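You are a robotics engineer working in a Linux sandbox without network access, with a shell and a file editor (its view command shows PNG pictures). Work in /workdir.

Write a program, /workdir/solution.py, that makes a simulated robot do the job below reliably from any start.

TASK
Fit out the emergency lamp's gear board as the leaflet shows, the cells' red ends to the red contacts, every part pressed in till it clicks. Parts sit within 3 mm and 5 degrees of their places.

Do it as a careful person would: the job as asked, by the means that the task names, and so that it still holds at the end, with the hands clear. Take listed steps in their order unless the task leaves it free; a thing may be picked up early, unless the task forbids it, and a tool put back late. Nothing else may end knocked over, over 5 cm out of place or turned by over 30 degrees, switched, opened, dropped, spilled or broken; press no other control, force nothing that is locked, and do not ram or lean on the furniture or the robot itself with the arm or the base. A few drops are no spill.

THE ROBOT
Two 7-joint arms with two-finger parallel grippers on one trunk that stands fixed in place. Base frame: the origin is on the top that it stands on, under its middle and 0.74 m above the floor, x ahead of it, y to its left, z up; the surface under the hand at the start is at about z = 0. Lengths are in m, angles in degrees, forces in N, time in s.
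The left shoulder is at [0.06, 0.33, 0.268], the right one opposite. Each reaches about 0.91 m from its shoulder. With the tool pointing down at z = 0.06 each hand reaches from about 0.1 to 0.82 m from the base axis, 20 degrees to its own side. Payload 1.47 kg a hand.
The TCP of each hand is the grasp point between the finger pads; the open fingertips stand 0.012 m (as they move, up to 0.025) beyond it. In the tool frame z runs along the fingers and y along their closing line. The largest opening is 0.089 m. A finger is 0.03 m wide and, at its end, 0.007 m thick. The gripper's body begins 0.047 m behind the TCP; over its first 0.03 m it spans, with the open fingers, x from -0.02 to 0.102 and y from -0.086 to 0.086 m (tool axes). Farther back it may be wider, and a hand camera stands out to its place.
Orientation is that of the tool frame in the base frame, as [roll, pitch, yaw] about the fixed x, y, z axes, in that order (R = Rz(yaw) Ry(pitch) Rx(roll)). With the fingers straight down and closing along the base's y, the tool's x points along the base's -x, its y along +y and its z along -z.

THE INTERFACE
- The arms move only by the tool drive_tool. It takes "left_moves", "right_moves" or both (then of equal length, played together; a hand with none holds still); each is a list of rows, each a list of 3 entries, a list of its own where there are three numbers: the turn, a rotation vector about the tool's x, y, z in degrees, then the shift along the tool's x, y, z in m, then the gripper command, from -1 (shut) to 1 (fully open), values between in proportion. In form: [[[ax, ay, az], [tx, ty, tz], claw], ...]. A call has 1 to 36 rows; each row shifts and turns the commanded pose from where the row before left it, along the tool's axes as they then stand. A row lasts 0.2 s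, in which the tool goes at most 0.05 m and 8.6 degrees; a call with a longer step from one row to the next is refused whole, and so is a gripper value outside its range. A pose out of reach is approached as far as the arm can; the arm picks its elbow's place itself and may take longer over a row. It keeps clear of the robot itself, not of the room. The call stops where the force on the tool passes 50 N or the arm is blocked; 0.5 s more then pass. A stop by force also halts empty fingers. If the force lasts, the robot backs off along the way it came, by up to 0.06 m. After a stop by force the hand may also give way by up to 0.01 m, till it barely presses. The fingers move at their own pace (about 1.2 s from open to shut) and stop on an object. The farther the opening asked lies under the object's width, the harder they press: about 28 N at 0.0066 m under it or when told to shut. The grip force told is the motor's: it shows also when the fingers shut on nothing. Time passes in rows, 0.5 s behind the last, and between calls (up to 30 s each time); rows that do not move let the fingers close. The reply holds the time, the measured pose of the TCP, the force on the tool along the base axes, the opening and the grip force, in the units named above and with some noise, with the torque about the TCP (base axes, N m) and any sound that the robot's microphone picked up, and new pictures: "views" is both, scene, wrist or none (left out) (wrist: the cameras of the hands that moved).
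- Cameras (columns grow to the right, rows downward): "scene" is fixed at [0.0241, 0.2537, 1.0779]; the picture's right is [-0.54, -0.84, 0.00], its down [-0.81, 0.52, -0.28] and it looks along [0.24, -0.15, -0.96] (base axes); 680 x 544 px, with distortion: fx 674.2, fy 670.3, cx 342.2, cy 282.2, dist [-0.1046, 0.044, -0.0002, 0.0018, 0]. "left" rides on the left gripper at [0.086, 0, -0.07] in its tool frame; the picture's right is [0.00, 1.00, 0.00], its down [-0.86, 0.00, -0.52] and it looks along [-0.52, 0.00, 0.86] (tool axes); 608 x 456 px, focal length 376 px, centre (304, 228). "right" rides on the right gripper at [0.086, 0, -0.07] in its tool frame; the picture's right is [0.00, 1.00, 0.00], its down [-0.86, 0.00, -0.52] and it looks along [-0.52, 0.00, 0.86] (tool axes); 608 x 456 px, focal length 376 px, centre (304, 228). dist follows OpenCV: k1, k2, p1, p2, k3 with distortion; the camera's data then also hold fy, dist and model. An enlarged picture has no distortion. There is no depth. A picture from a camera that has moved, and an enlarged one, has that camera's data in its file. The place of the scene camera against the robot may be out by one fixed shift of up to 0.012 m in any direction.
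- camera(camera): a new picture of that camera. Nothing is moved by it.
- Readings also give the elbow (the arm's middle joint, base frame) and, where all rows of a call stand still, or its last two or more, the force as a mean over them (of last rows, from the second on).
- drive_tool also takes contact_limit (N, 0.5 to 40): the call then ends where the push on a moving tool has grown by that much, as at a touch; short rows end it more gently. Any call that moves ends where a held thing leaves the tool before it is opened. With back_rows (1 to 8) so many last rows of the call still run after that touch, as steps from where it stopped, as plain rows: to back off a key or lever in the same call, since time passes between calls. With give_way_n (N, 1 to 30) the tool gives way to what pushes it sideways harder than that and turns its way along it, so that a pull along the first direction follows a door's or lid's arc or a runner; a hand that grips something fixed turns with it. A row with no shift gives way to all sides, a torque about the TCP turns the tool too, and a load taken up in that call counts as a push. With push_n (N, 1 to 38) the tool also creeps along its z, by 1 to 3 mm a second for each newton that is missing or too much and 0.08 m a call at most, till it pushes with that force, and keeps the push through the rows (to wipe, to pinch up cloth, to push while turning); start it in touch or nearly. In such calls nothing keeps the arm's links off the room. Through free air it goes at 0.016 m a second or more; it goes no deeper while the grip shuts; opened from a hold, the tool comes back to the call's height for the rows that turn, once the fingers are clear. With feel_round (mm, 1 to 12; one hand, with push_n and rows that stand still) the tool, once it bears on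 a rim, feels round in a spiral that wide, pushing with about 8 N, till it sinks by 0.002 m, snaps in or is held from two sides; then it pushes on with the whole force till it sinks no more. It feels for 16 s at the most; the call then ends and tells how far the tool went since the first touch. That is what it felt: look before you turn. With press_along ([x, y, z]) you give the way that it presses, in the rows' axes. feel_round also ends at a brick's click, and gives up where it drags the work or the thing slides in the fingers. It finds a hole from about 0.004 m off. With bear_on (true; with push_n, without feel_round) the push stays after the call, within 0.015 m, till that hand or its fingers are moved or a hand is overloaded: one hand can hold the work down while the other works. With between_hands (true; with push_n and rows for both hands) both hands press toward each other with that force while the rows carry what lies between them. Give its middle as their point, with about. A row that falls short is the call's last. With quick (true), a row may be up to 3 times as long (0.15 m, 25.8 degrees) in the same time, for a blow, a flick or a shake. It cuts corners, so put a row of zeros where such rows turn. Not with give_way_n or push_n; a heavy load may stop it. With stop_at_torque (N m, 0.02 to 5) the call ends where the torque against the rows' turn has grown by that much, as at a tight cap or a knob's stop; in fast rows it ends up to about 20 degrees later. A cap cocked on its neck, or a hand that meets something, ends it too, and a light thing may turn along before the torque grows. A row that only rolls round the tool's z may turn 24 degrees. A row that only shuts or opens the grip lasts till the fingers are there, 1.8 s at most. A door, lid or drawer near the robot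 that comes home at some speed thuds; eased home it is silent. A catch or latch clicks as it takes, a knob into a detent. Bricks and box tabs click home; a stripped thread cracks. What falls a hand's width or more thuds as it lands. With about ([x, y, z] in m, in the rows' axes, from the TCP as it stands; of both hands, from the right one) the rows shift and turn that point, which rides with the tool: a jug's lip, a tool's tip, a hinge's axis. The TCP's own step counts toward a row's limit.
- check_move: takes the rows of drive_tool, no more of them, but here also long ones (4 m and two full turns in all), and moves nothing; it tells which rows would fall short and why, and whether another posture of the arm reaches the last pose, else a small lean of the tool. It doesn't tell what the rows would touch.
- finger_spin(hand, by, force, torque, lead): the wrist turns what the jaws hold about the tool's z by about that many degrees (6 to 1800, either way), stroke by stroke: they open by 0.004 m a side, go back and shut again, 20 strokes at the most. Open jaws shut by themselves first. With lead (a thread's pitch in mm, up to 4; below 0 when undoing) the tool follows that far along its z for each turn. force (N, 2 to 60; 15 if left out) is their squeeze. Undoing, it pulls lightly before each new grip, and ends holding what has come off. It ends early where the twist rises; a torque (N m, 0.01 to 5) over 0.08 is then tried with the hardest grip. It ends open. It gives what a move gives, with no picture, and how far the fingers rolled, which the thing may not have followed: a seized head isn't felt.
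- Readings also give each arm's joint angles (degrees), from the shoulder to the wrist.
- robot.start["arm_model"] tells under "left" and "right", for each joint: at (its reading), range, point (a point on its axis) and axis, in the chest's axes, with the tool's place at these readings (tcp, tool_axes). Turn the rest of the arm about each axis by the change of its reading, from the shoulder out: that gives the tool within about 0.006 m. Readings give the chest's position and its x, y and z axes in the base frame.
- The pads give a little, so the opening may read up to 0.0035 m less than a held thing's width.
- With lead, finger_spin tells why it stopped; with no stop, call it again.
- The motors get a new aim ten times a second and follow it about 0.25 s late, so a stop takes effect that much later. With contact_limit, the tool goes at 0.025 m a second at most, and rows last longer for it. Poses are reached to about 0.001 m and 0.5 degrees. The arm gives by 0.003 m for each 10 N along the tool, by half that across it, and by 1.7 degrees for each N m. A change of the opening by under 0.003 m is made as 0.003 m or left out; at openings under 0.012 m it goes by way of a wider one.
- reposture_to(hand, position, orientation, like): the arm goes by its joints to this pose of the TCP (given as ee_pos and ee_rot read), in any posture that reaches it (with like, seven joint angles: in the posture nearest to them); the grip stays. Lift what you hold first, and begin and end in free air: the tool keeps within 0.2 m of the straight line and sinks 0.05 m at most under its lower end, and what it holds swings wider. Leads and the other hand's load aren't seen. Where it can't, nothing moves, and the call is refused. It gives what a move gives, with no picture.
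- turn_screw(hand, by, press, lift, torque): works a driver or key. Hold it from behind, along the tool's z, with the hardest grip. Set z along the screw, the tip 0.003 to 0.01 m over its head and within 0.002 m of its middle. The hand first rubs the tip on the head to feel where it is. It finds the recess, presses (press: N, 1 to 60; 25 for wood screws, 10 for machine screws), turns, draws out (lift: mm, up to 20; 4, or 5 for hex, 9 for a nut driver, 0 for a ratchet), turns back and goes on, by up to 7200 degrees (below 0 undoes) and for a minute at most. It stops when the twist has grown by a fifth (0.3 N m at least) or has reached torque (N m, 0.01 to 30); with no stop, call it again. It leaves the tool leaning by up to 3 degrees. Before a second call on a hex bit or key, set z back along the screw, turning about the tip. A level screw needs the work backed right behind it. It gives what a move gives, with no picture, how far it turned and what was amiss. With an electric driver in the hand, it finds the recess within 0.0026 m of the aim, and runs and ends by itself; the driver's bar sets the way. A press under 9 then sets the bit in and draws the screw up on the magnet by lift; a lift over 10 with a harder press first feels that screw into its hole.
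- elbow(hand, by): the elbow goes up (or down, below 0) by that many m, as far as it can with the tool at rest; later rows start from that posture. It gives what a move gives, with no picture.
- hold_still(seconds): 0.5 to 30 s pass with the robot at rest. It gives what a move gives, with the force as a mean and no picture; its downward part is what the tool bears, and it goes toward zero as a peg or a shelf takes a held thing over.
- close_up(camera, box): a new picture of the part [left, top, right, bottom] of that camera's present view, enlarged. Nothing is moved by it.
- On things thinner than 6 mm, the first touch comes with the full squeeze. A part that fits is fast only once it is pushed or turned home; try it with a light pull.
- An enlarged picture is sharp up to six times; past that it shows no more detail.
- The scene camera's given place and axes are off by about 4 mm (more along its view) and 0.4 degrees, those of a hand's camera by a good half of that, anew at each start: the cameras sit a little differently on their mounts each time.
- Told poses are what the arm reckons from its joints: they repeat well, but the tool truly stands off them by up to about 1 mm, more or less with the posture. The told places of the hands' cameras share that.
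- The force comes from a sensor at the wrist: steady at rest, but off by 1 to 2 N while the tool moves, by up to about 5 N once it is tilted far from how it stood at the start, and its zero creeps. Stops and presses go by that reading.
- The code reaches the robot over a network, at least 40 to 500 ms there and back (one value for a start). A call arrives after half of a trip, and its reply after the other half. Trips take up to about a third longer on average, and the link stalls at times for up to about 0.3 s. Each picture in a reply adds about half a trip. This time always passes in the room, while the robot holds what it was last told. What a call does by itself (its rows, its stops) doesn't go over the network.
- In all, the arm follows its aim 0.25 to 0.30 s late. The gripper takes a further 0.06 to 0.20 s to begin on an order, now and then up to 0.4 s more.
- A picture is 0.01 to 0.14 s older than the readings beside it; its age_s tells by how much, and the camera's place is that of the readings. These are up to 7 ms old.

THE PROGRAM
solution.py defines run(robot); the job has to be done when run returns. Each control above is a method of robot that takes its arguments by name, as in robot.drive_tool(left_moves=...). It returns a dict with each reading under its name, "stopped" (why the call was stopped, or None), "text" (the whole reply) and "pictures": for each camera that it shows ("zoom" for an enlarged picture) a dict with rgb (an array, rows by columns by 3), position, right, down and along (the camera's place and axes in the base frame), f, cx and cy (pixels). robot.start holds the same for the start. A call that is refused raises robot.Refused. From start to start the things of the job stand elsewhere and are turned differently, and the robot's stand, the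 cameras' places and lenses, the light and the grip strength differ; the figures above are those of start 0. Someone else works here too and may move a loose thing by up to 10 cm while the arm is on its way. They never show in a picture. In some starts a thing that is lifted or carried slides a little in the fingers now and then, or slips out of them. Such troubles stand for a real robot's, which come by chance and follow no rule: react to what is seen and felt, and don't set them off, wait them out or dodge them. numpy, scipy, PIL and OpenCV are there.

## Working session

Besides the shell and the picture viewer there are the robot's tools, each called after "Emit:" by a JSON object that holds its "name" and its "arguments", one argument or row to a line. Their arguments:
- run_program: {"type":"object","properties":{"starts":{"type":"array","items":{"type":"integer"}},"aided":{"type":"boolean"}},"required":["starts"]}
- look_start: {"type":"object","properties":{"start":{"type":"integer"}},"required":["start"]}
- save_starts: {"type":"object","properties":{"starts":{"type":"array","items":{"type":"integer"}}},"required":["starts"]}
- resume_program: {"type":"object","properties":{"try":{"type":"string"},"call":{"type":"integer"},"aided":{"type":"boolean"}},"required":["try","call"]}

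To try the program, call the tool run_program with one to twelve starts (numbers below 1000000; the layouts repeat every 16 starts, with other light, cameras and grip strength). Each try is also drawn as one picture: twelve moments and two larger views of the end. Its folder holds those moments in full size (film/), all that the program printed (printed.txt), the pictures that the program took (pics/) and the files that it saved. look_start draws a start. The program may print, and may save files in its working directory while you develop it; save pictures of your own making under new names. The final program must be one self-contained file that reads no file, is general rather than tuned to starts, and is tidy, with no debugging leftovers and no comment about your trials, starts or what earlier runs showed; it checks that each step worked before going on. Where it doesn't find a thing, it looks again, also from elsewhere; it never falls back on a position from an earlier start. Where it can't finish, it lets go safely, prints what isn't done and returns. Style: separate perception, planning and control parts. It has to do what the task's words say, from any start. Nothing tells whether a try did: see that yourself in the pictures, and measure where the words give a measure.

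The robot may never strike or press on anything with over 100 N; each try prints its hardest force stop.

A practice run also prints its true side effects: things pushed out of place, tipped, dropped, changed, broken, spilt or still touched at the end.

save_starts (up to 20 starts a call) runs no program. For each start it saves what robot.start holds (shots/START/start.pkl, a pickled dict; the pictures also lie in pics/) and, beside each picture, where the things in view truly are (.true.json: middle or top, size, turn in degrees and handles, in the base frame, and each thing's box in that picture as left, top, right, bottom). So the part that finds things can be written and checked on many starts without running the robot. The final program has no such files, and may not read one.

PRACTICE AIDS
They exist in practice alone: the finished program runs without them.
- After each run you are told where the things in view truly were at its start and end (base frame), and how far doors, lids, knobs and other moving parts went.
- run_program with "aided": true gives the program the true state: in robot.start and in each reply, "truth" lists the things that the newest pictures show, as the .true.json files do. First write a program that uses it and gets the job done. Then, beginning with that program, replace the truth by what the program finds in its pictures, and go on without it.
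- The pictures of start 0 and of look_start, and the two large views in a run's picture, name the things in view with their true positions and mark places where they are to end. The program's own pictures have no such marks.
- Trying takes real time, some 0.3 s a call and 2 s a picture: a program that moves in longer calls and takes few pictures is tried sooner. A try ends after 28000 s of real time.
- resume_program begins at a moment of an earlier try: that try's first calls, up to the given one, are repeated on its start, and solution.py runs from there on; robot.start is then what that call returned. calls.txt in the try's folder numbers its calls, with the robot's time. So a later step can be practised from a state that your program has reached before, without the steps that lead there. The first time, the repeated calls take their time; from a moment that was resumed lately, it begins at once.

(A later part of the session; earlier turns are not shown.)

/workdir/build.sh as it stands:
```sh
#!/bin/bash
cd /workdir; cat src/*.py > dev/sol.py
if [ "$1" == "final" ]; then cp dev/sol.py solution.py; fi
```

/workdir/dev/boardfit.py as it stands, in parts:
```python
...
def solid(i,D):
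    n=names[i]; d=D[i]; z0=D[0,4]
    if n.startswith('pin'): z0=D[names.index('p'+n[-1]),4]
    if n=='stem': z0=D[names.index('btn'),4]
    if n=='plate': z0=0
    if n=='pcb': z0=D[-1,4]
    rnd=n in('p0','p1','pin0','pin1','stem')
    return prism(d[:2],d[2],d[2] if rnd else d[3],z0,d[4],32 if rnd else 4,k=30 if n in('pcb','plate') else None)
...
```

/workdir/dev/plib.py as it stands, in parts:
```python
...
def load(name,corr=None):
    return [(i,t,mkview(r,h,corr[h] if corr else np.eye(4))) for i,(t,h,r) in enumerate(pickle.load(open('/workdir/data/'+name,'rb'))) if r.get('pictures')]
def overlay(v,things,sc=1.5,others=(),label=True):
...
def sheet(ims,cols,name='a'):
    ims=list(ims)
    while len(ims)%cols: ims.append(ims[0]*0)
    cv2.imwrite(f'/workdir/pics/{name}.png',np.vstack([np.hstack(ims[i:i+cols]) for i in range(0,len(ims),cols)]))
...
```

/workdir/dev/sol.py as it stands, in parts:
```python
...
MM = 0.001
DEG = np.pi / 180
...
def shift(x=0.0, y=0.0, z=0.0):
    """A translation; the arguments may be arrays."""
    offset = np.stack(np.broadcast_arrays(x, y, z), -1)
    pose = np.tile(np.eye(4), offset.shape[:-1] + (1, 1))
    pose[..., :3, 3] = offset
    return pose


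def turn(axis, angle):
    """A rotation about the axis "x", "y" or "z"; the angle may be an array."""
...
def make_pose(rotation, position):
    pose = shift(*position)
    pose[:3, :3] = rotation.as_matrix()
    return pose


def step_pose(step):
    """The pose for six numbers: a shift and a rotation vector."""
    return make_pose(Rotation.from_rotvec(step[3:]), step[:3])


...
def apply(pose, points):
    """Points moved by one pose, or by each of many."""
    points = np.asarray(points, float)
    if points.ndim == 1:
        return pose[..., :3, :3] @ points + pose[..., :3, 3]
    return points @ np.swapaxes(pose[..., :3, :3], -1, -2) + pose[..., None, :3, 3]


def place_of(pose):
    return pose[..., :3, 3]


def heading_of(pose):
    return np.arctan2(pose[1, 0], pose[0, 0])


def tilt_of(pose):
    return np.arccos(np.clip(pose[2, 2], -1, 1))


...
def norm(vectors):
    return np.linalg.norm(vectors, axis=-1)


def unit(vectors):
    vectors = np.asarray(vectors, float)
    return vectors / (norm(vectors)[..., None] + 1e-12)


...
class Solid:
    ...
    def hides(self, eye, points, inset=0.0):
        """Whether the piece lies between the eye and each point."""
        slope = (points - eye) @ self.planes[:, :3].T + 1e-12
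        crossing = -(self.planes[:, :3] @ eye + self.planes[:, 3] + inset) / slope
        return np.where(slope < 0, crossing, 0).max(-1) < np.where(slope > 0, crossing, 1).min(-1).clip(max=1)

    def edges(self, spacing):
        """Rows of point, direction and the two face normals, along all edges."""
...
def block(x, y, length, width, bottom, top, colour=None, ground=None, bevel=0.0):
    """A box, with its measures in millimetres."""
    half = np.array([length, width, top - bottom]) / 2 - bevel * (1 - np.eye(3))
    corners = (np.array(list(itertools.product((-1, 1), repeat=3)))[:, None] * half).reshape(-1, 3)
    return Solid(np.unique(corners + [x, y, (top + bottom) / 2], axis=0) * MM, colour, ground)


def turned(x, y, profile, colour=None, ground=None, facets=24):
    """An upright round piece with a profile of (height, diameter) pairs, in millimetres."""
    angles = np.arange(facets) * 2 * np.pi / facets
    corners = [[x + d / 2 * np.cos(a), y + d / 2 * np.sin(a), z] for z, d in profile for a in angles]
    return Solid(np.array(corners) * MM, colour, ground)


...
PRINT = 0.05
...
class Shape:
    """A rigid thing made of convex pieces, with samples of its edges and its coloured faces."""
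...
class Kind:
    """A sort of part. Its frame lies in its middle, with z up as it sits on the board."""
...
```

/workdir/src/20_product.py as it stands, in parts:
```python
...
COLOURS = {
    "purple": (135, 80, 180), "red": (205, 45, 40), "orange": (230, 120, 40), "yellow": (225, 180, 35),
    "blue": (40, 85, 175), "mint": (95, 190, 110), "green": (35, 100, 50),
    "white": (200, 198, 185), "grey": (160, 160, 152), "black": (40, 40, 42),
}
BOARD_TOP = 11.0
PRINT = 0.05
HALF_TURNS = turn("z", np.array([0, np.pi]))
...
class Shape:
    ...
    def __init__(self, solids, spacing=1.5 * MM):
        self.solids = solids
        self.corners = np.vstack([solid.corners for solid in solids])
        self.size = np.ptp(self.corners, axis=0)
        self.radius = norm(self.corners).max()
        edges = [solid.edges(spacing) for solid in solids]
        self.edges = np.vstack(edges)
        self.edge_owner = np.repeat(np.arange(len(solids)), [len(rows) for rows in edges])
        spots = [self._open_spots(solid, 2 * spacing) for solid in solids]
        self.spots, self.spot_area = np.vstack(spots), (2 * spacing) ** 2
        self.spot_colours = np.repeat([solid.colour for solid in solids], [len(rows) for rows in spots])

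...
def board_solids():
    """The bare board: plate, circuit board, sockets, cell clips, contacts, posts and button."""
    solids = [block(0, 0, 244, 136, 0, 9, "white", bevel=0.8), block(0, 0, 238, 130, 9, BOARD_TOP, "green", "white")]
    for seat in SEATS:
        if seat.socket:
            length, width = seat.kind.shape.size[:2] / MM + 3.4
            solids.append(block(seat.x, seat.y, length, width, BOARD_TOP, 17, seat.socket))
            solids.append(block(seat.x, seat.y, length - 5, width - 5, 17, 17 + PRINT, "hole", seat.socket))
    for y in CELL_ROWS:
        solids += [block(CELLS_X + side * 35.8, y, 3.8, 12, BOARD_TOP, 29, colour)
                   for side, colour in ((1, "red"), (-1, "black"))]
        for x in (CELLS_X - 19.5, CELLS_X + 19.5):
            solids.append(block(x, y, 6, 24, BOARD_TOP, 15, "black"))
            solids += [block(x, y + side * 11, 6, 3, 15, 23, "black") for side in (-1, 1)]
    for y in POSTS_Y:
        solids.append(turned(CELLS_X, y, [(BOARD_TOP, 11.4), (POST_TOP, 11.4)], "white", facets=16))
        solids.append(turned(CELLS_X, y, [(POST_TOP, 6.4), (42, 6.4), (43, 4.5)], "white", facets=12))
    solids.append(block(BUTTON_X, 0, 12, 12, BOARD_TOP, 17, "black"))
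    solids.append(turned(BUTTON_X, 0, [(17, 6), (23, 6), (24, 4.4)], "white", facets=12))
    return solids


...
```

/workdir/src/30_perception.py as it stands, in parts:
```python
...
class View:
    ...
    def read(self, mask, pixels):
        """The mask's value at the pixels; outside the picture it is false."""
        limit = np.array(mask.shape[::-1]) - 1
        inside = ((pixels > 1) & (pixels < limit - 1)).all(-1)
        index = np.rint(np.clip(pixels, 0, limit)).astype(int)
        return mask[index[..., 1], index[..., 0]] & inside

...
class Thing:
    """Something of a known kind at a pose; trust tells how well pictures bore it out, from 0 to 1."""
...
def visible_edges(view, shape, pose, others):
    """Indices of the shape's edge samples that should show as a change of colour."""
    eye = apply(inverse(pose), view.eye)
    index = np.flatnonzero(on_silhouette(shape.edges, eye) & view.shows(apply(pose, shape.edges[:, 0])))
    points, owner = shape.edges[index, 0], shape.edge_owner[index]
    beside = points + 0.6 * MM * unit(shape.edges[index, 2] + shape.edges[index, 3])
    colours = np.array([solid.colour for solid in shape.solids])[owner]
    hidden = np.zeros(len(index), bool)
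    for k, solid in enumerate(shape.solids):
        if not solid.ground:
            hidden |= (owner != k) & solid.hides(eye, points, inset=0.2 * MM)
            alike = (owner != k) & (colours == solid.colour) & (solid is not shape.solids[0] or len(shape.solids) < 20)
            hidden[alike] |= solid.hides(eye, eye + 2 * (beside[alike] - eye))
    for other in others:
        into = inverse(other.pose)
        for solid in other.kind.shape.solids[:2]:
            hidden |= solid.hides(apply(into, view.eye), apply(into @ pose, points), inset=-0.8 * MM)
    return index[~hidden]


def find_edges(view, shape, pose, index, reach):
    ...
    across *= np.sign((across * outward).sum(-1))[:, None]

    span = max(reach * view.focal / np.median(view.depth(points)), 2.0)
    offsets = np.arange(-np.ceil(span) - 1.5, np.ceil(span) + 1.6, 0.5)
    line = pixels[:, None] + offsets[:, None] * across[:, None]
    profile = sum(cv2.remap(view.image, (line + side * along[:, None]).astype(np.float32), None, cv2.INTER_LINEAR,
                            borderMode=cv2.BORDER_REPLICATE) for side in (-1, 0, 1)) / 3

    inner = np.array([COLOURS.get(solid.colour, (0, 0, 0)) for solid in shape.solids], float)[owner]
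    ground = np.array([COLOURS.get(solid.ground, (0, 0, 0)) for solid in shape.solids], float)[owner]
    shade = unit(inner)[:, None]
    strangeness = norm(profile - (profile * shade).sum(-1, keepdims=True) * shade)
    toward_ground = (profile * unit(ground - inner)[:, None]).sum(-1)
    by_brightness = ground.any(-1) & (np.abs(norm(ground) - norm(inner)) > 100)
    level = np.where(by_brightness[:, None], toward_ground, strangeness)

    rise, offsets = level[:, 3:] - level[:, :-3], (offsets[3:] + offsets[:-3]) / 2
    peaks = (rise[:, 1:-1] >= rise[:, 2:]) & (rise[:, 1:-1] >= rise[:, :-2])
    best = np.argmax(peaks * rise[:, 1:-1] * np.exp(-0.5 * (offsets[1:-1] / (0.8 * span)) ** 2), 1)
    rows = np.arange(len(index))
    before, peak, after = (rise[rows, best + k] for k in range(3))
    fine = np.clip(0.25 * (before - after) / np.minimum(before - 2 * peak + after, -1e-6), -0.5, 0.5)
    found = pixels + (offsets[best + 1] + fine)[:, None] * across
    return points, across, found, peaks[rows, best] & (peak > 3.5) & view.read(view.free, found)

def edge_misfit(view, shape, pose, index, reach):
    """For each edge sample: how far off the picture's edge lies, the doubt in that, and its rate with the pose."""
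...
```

View /workdir/pics/a.png

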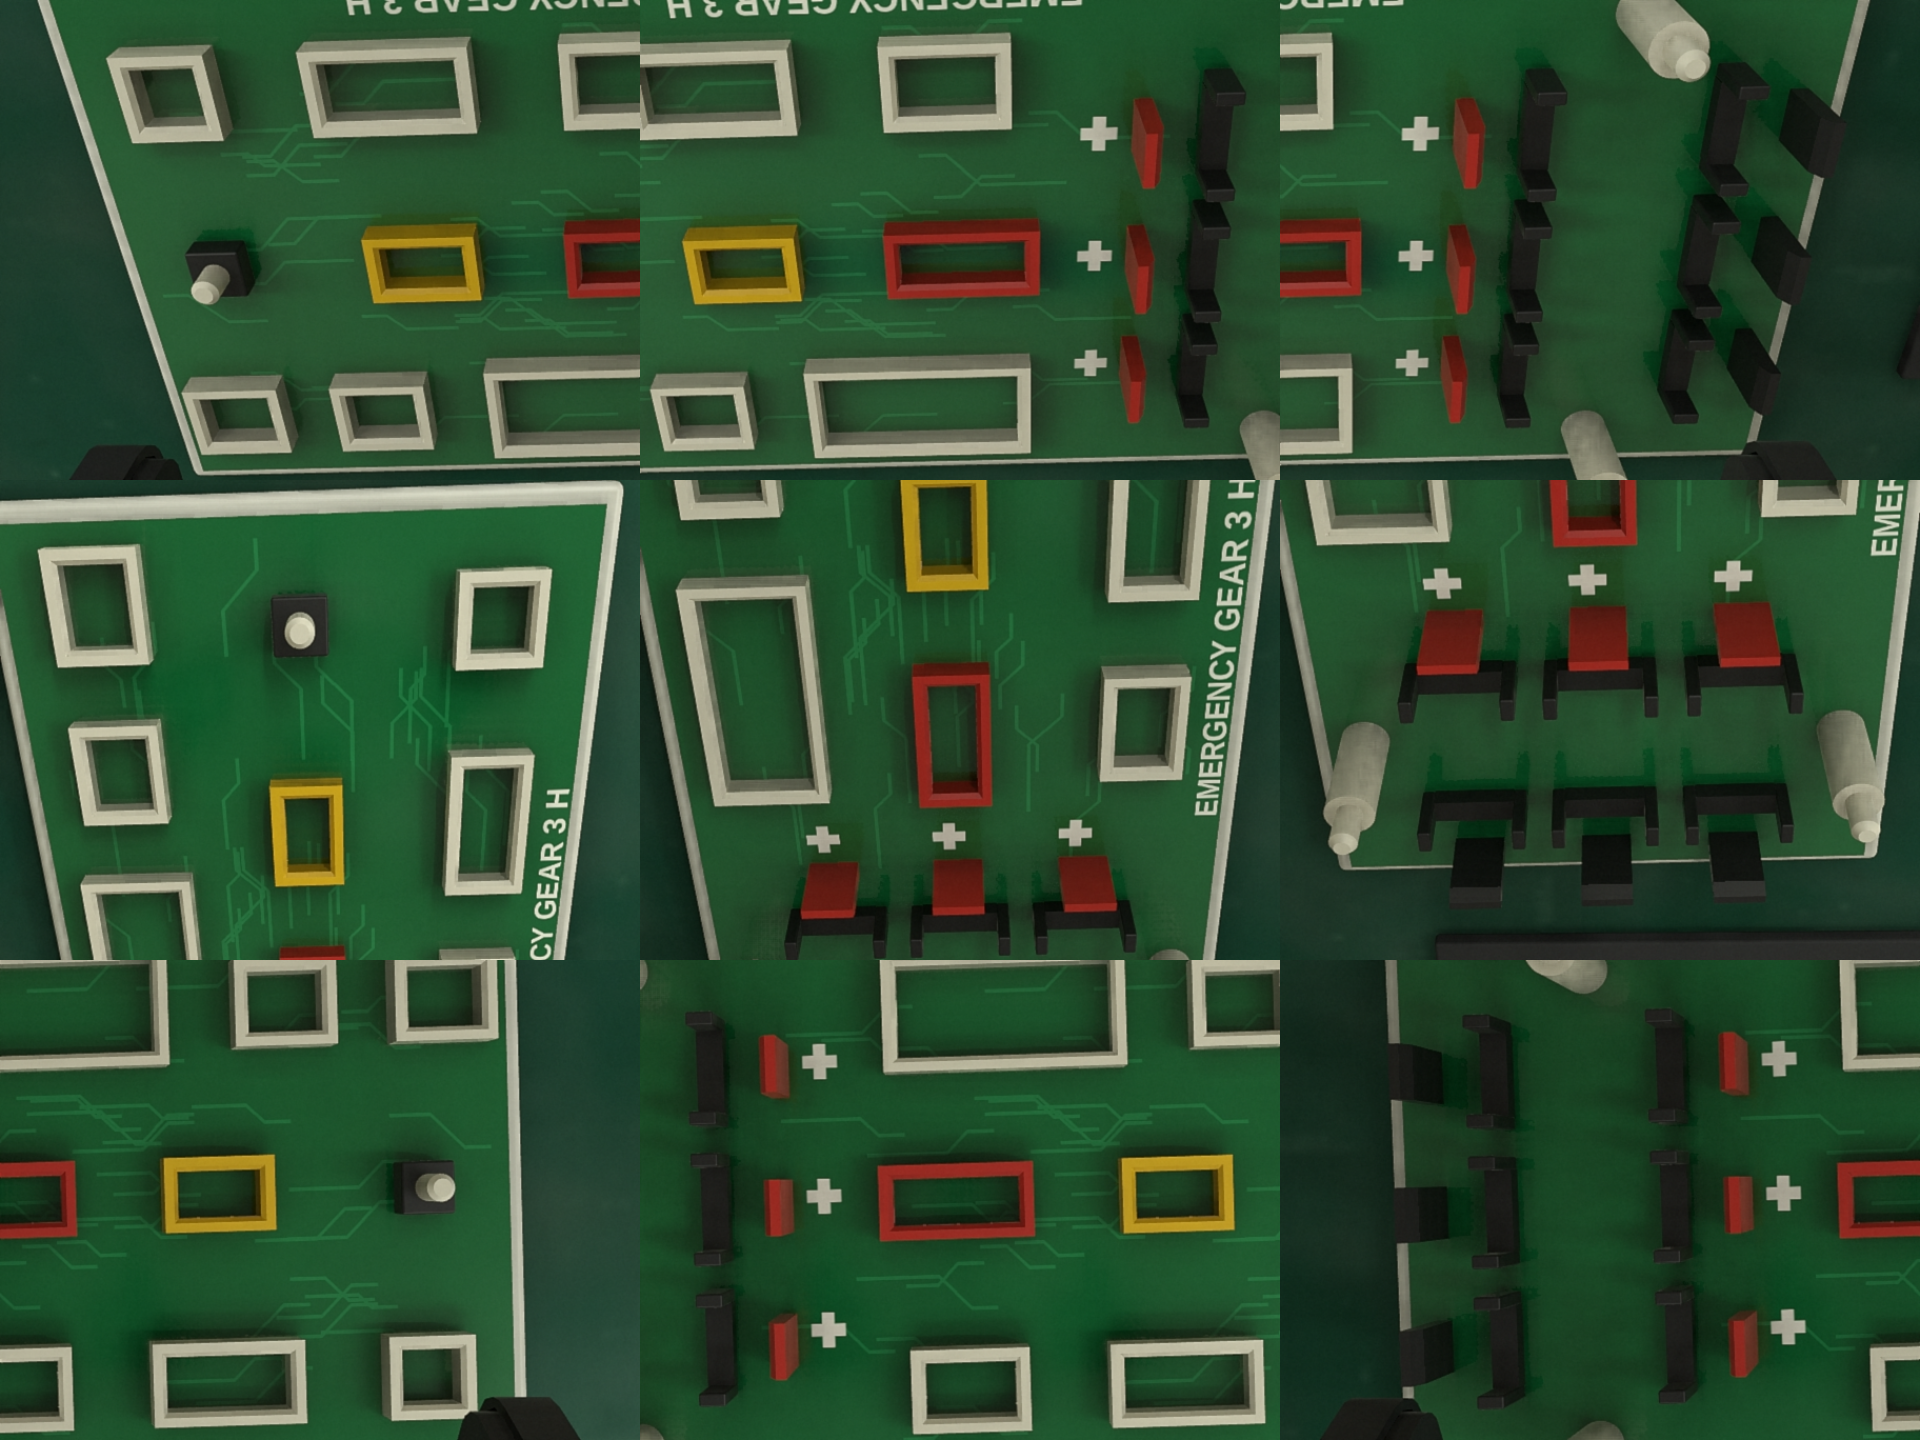

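```bash
cd /workdir; python - <<'E'
import re
s=open('src/30_perception.py').read()
s=s.replace('''            alike = (owner != k) & (colours == solid.colour) & (solid is not shape.solids[0] or len(shape.solids) < 20)
            hidden[alike] |= solid.hides(eye, eye + 2 * (beside[alike] - eye))
''','''            alike = (owner != k) & (colours == solid.colour) & (k > 0 or len(shape.solids) < 20)
            hidden[alike] |= solid.hides(eye, eye + 2 * (beside[alike] - eye))
''')
open('src/30_perception.py','w').write(s)
E
./build.sh
cat > dev/calib.py <<'E'
from plib import *
def bbox(s): return np.stack([s.corners.min(0),s.corners.max(0)])
def calibrate(make,par,free,views,pose0,spans=(3,2,1.5,1,1,0.8,0.7),groups=None,he0=None,vprior=(0.4,0.1),fit_f=False,spacing=1.5*MM,verbose=True):
    """views: list of View made without correction; groups: index of the shot (same camera pose) per view"""
    groups=groups or list(range(len(views))); ng=max(groups)+1
    base=[v.pose.copy() for v in views]; f0=[v.focal for v in views]
    he=np.zeros(6) if he0 is None else he0.copy(); dv=np.zeros((ng,6)); pose=pose0.copy(); df=0.0; par=dict(par); p0=dict(par)
    for span in spans:
        solids=make(par); shape=Shape(solids,spacing)
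        bb=np.array([bbox(s) for s in solids]); o=shape.edge_owner
        frac=(shape.edges[:,0]-bb[o,0])/np.maximum(bb[o,1]-bb[o,0],1e-9)
        dP=[]
        for n in free:
            q=dict(par); q[n]+=0.1; b2=(np.array([bbox(s) for s in make(q)])-bb)/0.1
            dP.append(b2[o,0]+frac*(b2[o,1]-b2[o,0]))
        dP=np.array(dP).reshape(len(free),len(o),3)
        N=13+6*ng+len(free); A=[];b=[];s=[];own=[]
        for v,B,f,g in zip(views,base,f0,groups):
            v.pose=B@step_pose(he)@step_pose(dv[g]); v.eye=place_of(v.pose); v.focal=f*(1+df)
            idx=visible_edges(v,shape,pose,())
            if not len(idx): continue
            m,d,r=edge_misfit(v,shape,pose,idx,span*MM); ok=np.isfinite(m); idx,m,d,r=idx[ok],m[ok],d[ok],r[ok]
            P=apply(pose,shape.edges[idx,0]); n=r[:,:3]; R=v.pose[:3,:3]
            J=np.zeros((len(m),N)); J[:,:6]=r
            cam=-np.c_[n@R,np.cross(P-v.eye,n)@R]
            J[:,6:12]=cam; J[:,13+6*g:19+6*g]=cam
            J[:,12]=((n@R)[:,:2]*((P-v.eye)@R)[:,:2]).sum(1)
            J[:,13+6*ng:]=np.einsum('kni,ni->nk',dP[:,idx],n@pose[:3,:3])
            A.append(J);b.append(m);s.append(d);own.append(o[idx])
        A,b,s,own=np.vstack(A),np.concatenate(b),np.concatenate(s),np.concatenate(own)
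        sig=np.r_[[0.02]*3,[0.1]*3,[2.5*MM if he0 is None else 0.01*MM]*3,[0.4*DEG if he0 is None else 0.002*DEG]*3,0.01 if fit_f else 1e-7,np.tile([vprior[0]*MM]*3+[vprior[1]*DEG]*3,ng),[3]*len(free)]
        cur=np.r_[np.zeros(6),he-(0 if he0 is None else he0),df,dv.ravel(),[par[n]-p0[n] for n in free]]
        x=np.zeros(N)
        for _ in range(6):
            w=1/(np.maximum(s,0.2*span*MM)**2+(b-A@x)**2)/3
            H=A.T*w@A+np.diag(1/sig**2); x=np.linalg.solve(H,A.T*w@b-cur/sig**2)
        pose=make_pose(Rotation.from_rotvec(x[3:6])*Rotation.from_matrix(pose[:3,:3]),pose[:3,3]+x[:3])
        he+=x[6:12]; df+=x[12]; dv+=x[13:13+6*ng].reshape(ng,6)
        for n,d in zip(free,x[13+6*ng:]): par[n]+=d
        sd=np.sqrt(np.diag(np.linalg.inv(H)))
    res=b-A@x
    if verbose:
        print('med',np.median(abs(res))/MM,'n',len(b),'he',he[:3]/MM,he[3:]/DEG,'df',df,'dv rms',dv.std(0)[:3]/MM,dv.std(0)[3:]/DEG)
        print('pose',pose[:3,3]/MM,heading_of(pose)/DEG,tilt_of(pose)/DEG)
        print(' '.join(f'{n}={par[n]:.2f}({e:.2f})' for n,e in zip(free,sd[13+6*ng:])))
    return par,pose,he,shape
def shot_groups(views):
    g=[];k=-1;last=None
    for v in views:
        if last is None or norm(v.eye-last)>0.003: k+=1
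        last=v.eye; g.append(k)
    return g
E
cat > dev/cal_board.py <<'E'
from calib import *
P=dict(L=244,W=136,bev=1,pl=238,pw=130,rim=17,m=3.6,cx=12,ry=43.6,r1=66.5,r2=103,f1=0,f2=50.8,t1=1.8,t2=51.4,t3=98,ty=-43.6,bx=98,bw=12,bh=17,sd=6,sh=24,
 X=-76.4,row=31.5,red=35.8,blk=35.8,ct=3,cw=14,ch=29,clip=19.5,cl=6,co=27,ci=21,cb=15,ctop=24,py=55.8,pd=11.4,ph=33.8,pin=6.4,pinh=43,plx=-29,pll=8,plw=2.4)
def make(p):
    g=type('P',(),p)
    S=[block(0,0,g.L,g.W,0,11,'white',bevel=g.bev),block(0,0,g.pl,g.pw,11,11+PRINT,'green','white')]
    for x,y,l,w,c in ((g.cx,g.ry,52,24,'white'),(g.r1,g.ry,20,17,'white'),(g.r2,g.ry,20,17,'white'),(g.f1,0,32,14,'red'),(g.f2,0,22,14,'yellow'),(g.t1,g.ty,24,16,'white'),(g.t2,g.ty,32,16,'white'),(g.t3,g.ty,16,16,'white')):
        S.append(block(x,y,l+g.m,w+g.m,11,g.rim,c))
    for y in (g.row,0,-g.row):
        S+=[block(g.X+g.red,y,g.ct,g.cw,11,g.ch,'red'),block(g.X-g.blk,y,g.ct,g.cw,11,g.ch,'black')]
        S+=[block(g.plx,y,a,b,11,11+2*PRINT,'white','green') for a,b in ((g.pll,g.plw),(g.plw,g.pll))]
        for x in (g.X-g.clip,g.X+g.clip):
            S.append(block(x,y,g.cl,g.co,11,g.cb,'black'))
            S+=[block(x,y+s*(g.co+g.ci)/4,g.cl,(g.co-g.ci)/2,g.cb,g.ctop,'black') for s in (-1,1)]
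    for y in (g.py,-g.py):
        S+=[turned(g.X,y,[(11,g.pd),(g.ph,g.pd)],'white',facets=16),turned(g.X,y,[(g.ph,g.pin),(g.pinh-1.2,g.pin),(g.pinh,g.pin-2.4)],'white',facets=12)]
    S+=[block(g.bx,0,g.bw,g.bw,11,g.bh,'black'),turned(g.bx,0,[(g.bh,g.sd),(g.sh-1,g.sd),(g.sh,g.sd-2)],'white',facets=12)]
    return S
V=[v for i,t,v in load('board4.pkl')]
tb=[t for t in V[0].truth if t['name']=='gear board'][0]; print(tb)
pose=shift(*tb['centre'][:2],0)@turn('z',tb['yaw']*DEG)
g=shot_groups(V)
base=[v.pose.copy() for v in V]
par,pose,he,shape=calibrate(make,P,[n for n in P if n not in ('bev',)],V,pose,groups=g,spacing=2*MM,spans=(4,3,2,1.5,1,1,0.7))
K=Kind('b',shape,())
sheet([overlay(V[i],[Thing(K,pose)],1.05) for i in (1,2,3,10,11,12,23,24,25)],3)
E
python dev/cal_board.py
```

```text
{'name': 'gear board', 'centre': [0.341, 0.061, 0.022], 'size': [0.244, 0.136, 0.043], 'yaw': -89.0, 'tilt': 0, 'foot_top_z': [0.0, 0.043]}
med 0.13190963596706728 n 35264 he [ 1.2998 -0.1126  2.1429] [ 0.1298 -0.1795  0.2017] df -8.784654987314468e-11 dv rms [0.1274 0.1309 0.1415] [0.0347 0.0365 0.0338]
pose [342.2334  61.9967   0.0961] -88.59293801311576 0.1338705113569373
L=243.84(0.20) W=136.11(0.12) pl=236.93(0.20) pw=128.53(0.11) rim=17.35(0.03) m=3.47(0.03) cx=12.04(0.02) ry=43.21(0.04) r1=66.32(0.06) r2=102.43(0.09) f1=-0.30(0.02) f2=50.35(0.05) t1=1.99(0.02) t2=51.26(0.05) t3=97.42(0.09) ty=-43.16(0.04) bx=97.42(0.09) bw=11.95(0.07) bh=11.33(0.07) sd=12.34(0.06) sh=21.34(0.15) X=-75.29(0.06) row=31.14(0.03) red=35.42(0.03) blk=35.56(0.03) ct=3.67(0.02) cw=11.93(0.02) ch=29.20(0.04) clip=20.08(0.02) cl=5.80(0.02) co=24.69(0.03) ci=19.04(0.03) cb=15.45(0.03) ctop=24.41(0.04) py=55.29(0.05) pd=11.66(0.03) ph=34.26(0.13) pin=6.91(0.11) pinh=43.44(0.14) plx=-29.41(0.03) pll=5.49(0.04)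 plw=5.49(0.04)
```

View /workdir/pics/a.png

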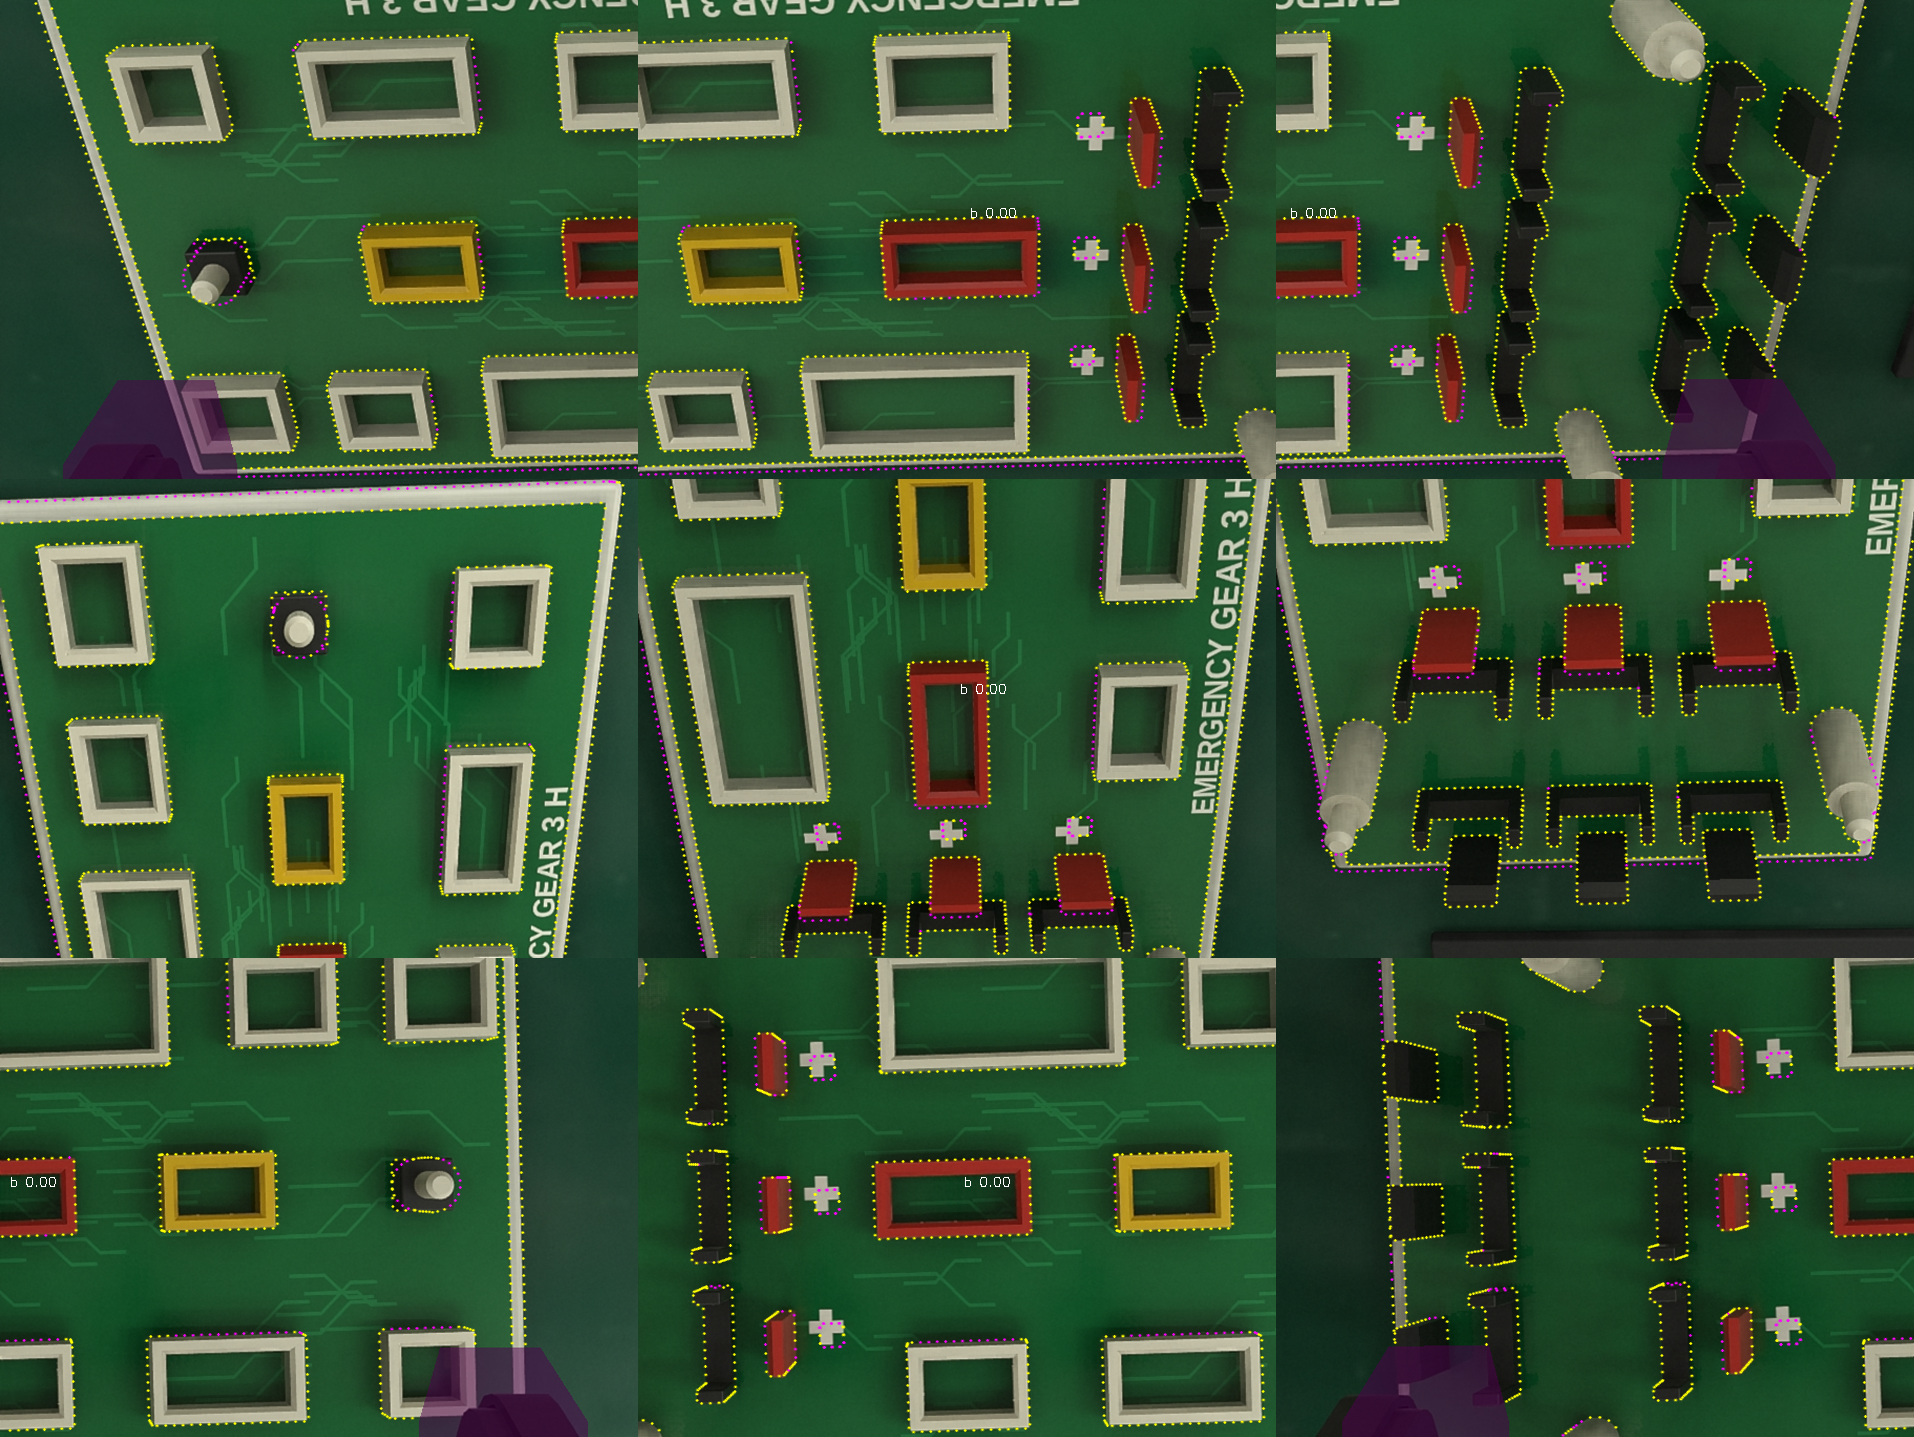

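```bash
cd /workdir; python - <<'E'
import sys; sys.path.insert(0,'dev')
from plib import *
V=dict((i,v) for i,t,v in load('tray6.pkl'))
a=V[19].rgb[90:200,100:350,::-1]; b=V[16].rgb[130:240,200:450,::-1]; c=V[42].rgb[30:140,150:400,::-1]
big=lambda x:cv2.resize(x,None,fx=4,fy=4,interpolation=cv2.INTER_NEAREST)
def chroma(x):
    y=cv2.cvtColor(x,cv2.COLOR_BGR2YCrCb); y[...,0]=128; return cv2.cvtColor(y,cv2.COLOR_YCrCb2BGR)
sheet([big(a),big(chroma(a)),big(b),big(chroma(b)),big(c),big(chroma(c))],2)
E
```

```text
(no output)
```

View /workdir/pics/a.png

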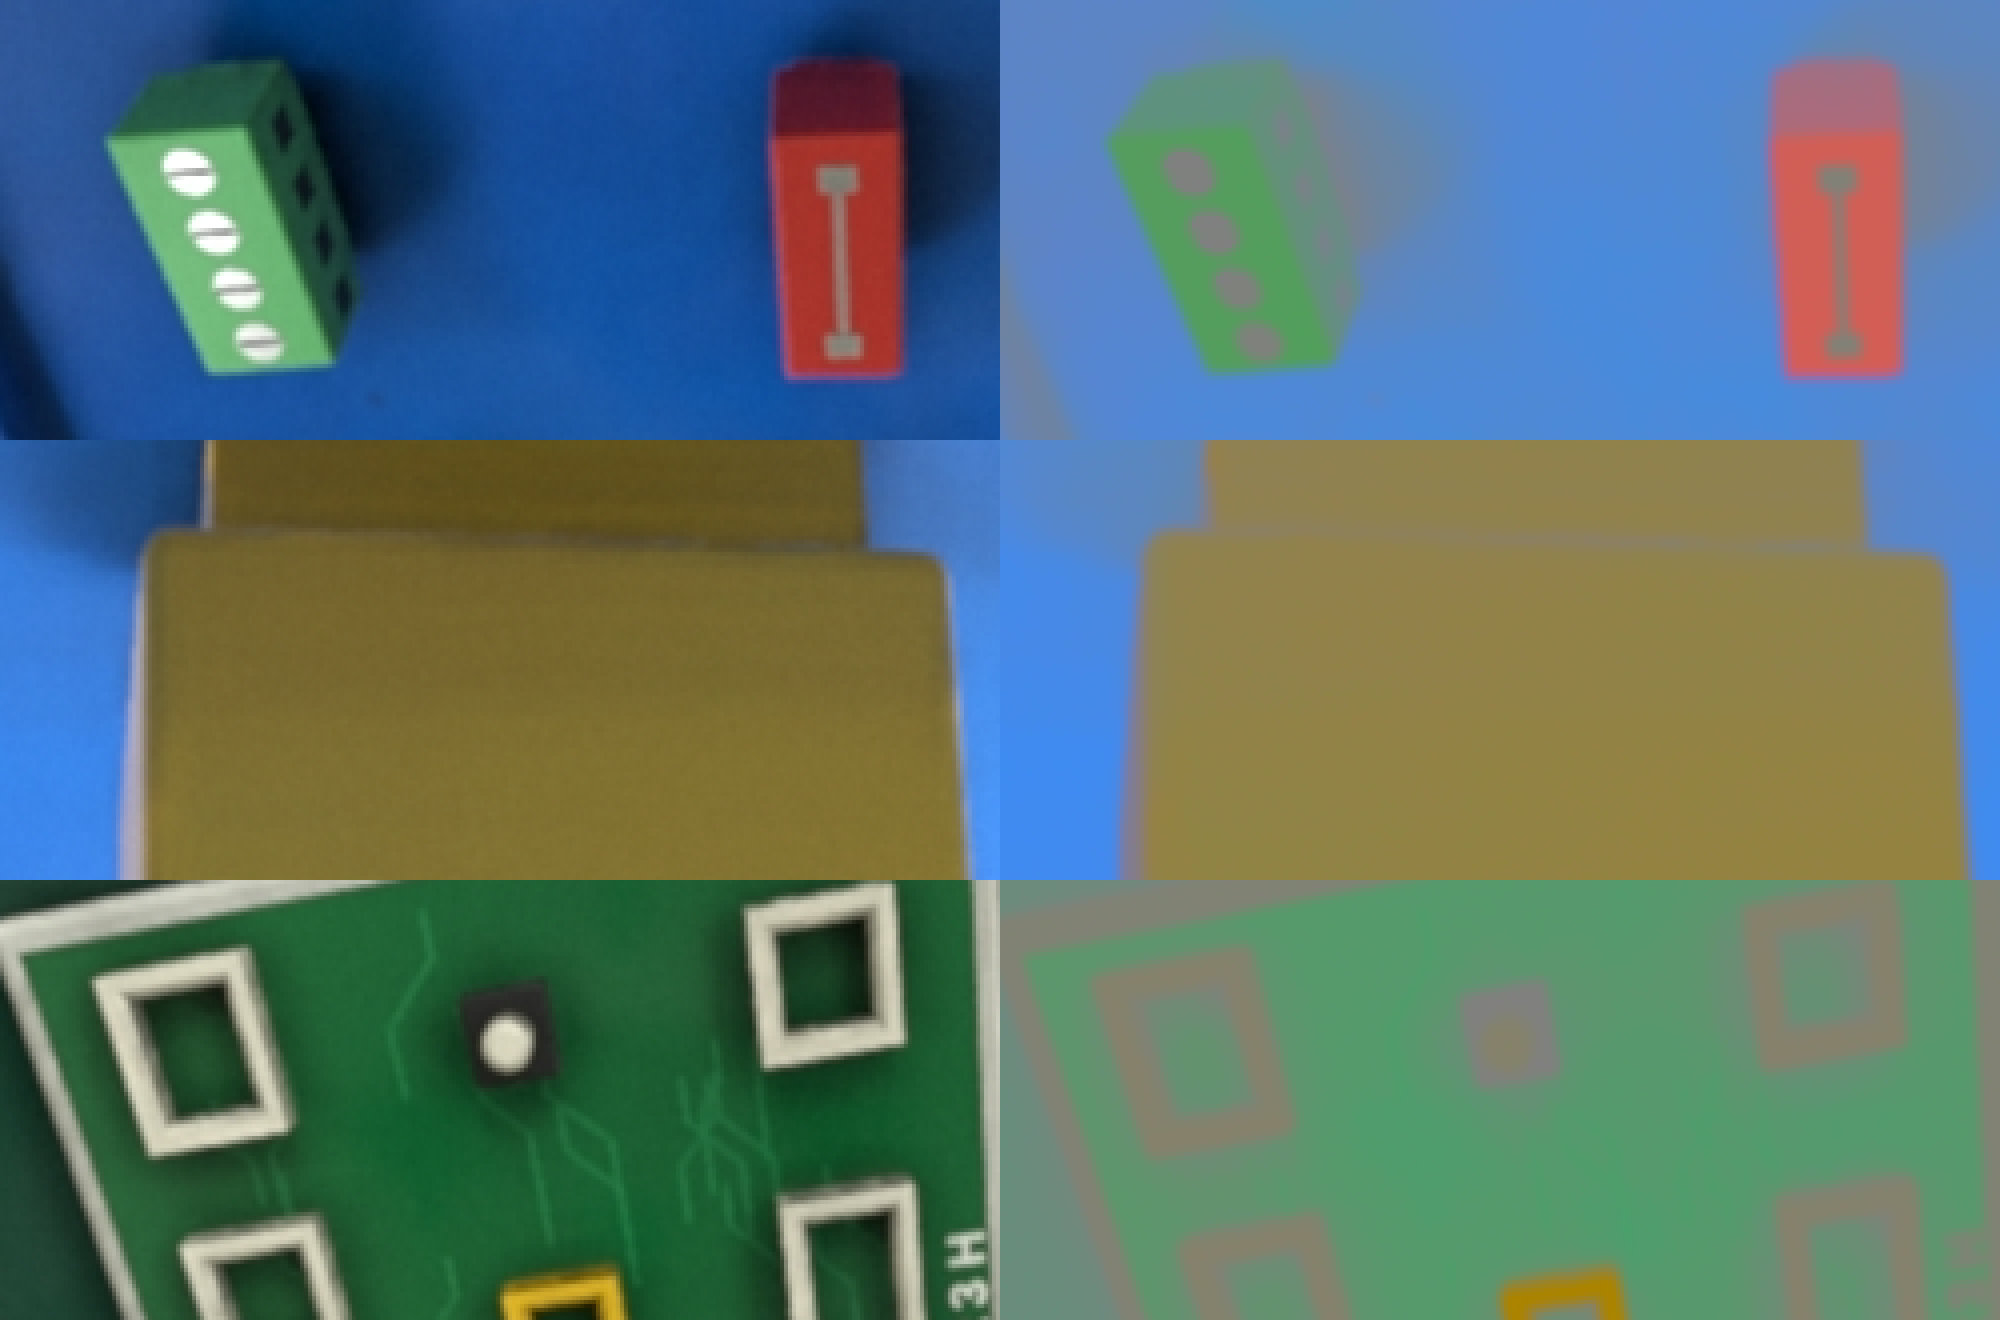

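```bash
cd /workdir; python - <<'E'
s=open('src/30_perception.py').read()
old=s[s.index("    inner = np.array([COLOURS.get(solid.colour"):s.index("    rise, offsets = level")]
new='''    shade, darkening = shape.shades[owner, None], shape.darkenings[owner, None]
    brightness = (profile * shade).sum(-1)
    level = norm(profile - brightness[..., None] * shade) - darkening * brightness

'''
s=s.replace(old,new)
s=s.replace("(k > 0 or len(shape.solids) < 20)","(colours != \"white\") | (owner != k) & (colours == solid.colour) & (k > 0)") if False else s
open('src/30_perception.py','w').write(s)
s=open('src/20_product.py').read()
s=s.replace('''        edges = [solid.edges(spacing) for solid in solids]
''','''        self.shades = unit([COLOURS[solid.colour] for solid in solids])
        self.darkenings = np.array([DARKENING.get(solid.colour, 0.0) for solid in solids])
        edges = [solid.edges(spacing) for solid in solids]
''')
s=s.replace('''BOARD_TOP = 11.0
''','''# How far a drop in brightness, besides a change of tint, tells that a piece of this colour ends.
DARKENING = {"white": 0.12, "grey": 0.4, "black": -0.15}
BOARD_TOP = 11.0
''')
s=s.replace('''            solids.append(block(seat.x, seat.y, length - 5, width - 5, 17, 17 + PRINT, "hole", seat.socket))
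''','')
open('src/20_product.py','w').write(s)
s=open('dev/cal_board.py').read()
s=s.replace("P=dict(","P=dict(pt=8,pz=11,")
s=s.replace("S=[block(0,0,g.L,g.W,0,11,'white',bevel=g.bev),block(0,0,g.pl,g.pw,11,11+PRINT,'green','white')]","S=[block(0,0,g.L,g.W,0,g.pt,'white',bevel=g.bev),block(0,0,g.pl,g.pw,g.pt,g.pz,'green','white')]")
s=s.replace(",11,g.",",g.pz,g.").replace("[(11,","[(g.pz,")
s='\n'.join(l for l in s.split('\n') if 'g.plx' not in l).replace(",plx=-29,pll=8,plw=2.4","")
s=s.replace("not in ('bev',)","not in ('bev','L','W')").replace("cw=14","cw=12").replace("co=27,ci=21","co=24.7,ci=19").replace("X=-76.4,row=31.5","X=-75.4,row=31.2").replace("bx=98","bx=97.5").replace("spans=(4,3,2,1.5,1,1,0.7)","spans=(3,2,1.5,1,1,0.7,0.7)")
open('dev/cal_board.py','w').write(s)
E
./build.sh; python dev/cal_board.py
```

```text
{'name': 'gear board', 'centre': [0.341, 0.061, 0.022], 'size': [0.244, 0.136, 0.043], 'yaw': -89.0, 'tilt': 0, 'foot_top_z': [0.0, 0.043]}
med 0.08897905837278078 n 35679 he [ 1.3687 -0.0575  3.0836] [ 0.1483 -0.1934  0.2516] df -1.8199266448085407e-11 dv rms [0.1257 0.0905 0.1311] [0.0227 0.0261 0.0214]
pose [342.2206  61.9809   1.7749] -88.64693329667787 0.11879723768187066
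pt=7.71(0.11) pz=9.36(0.09) pl=235.96(0.03) pw=127.99(0.02) rim=15.53(0.10) m=3.05(0.01) cx=12.00(0.02) ry=43.03(0.01) r1=66.05(0.02) r2=102.03(0.03) f1=-0.25(0.02) f2=50.38(0.02) t1=2.00(0.02) t2=51.18(0.03) t3=97.12(0.03) ty=-43.05(0.01) bx=97.08(0.03) bw=11.77(0.04) bh=15.19(0.13) sd=6.26(0.05) sh=23.56(0.13) X=-75.02(0.01) row=31.03(0.01) red=35.29(0.01) blk=35.40(0.02) ct=3.68(0.02) cw=11.88(0.02) ch=27.40(0.10) clip=20.01(0.01) cl=5.85(0.02) co=24.55(0.02) ci=19.06(0.03) cb=13.63(0.10) ctop=22.58(0.10) py=55.04(0.02) pd=11.41(0.02) ph=32.31(0.13) pin=6.53(0.08) pinh=41.24(0.14)
```

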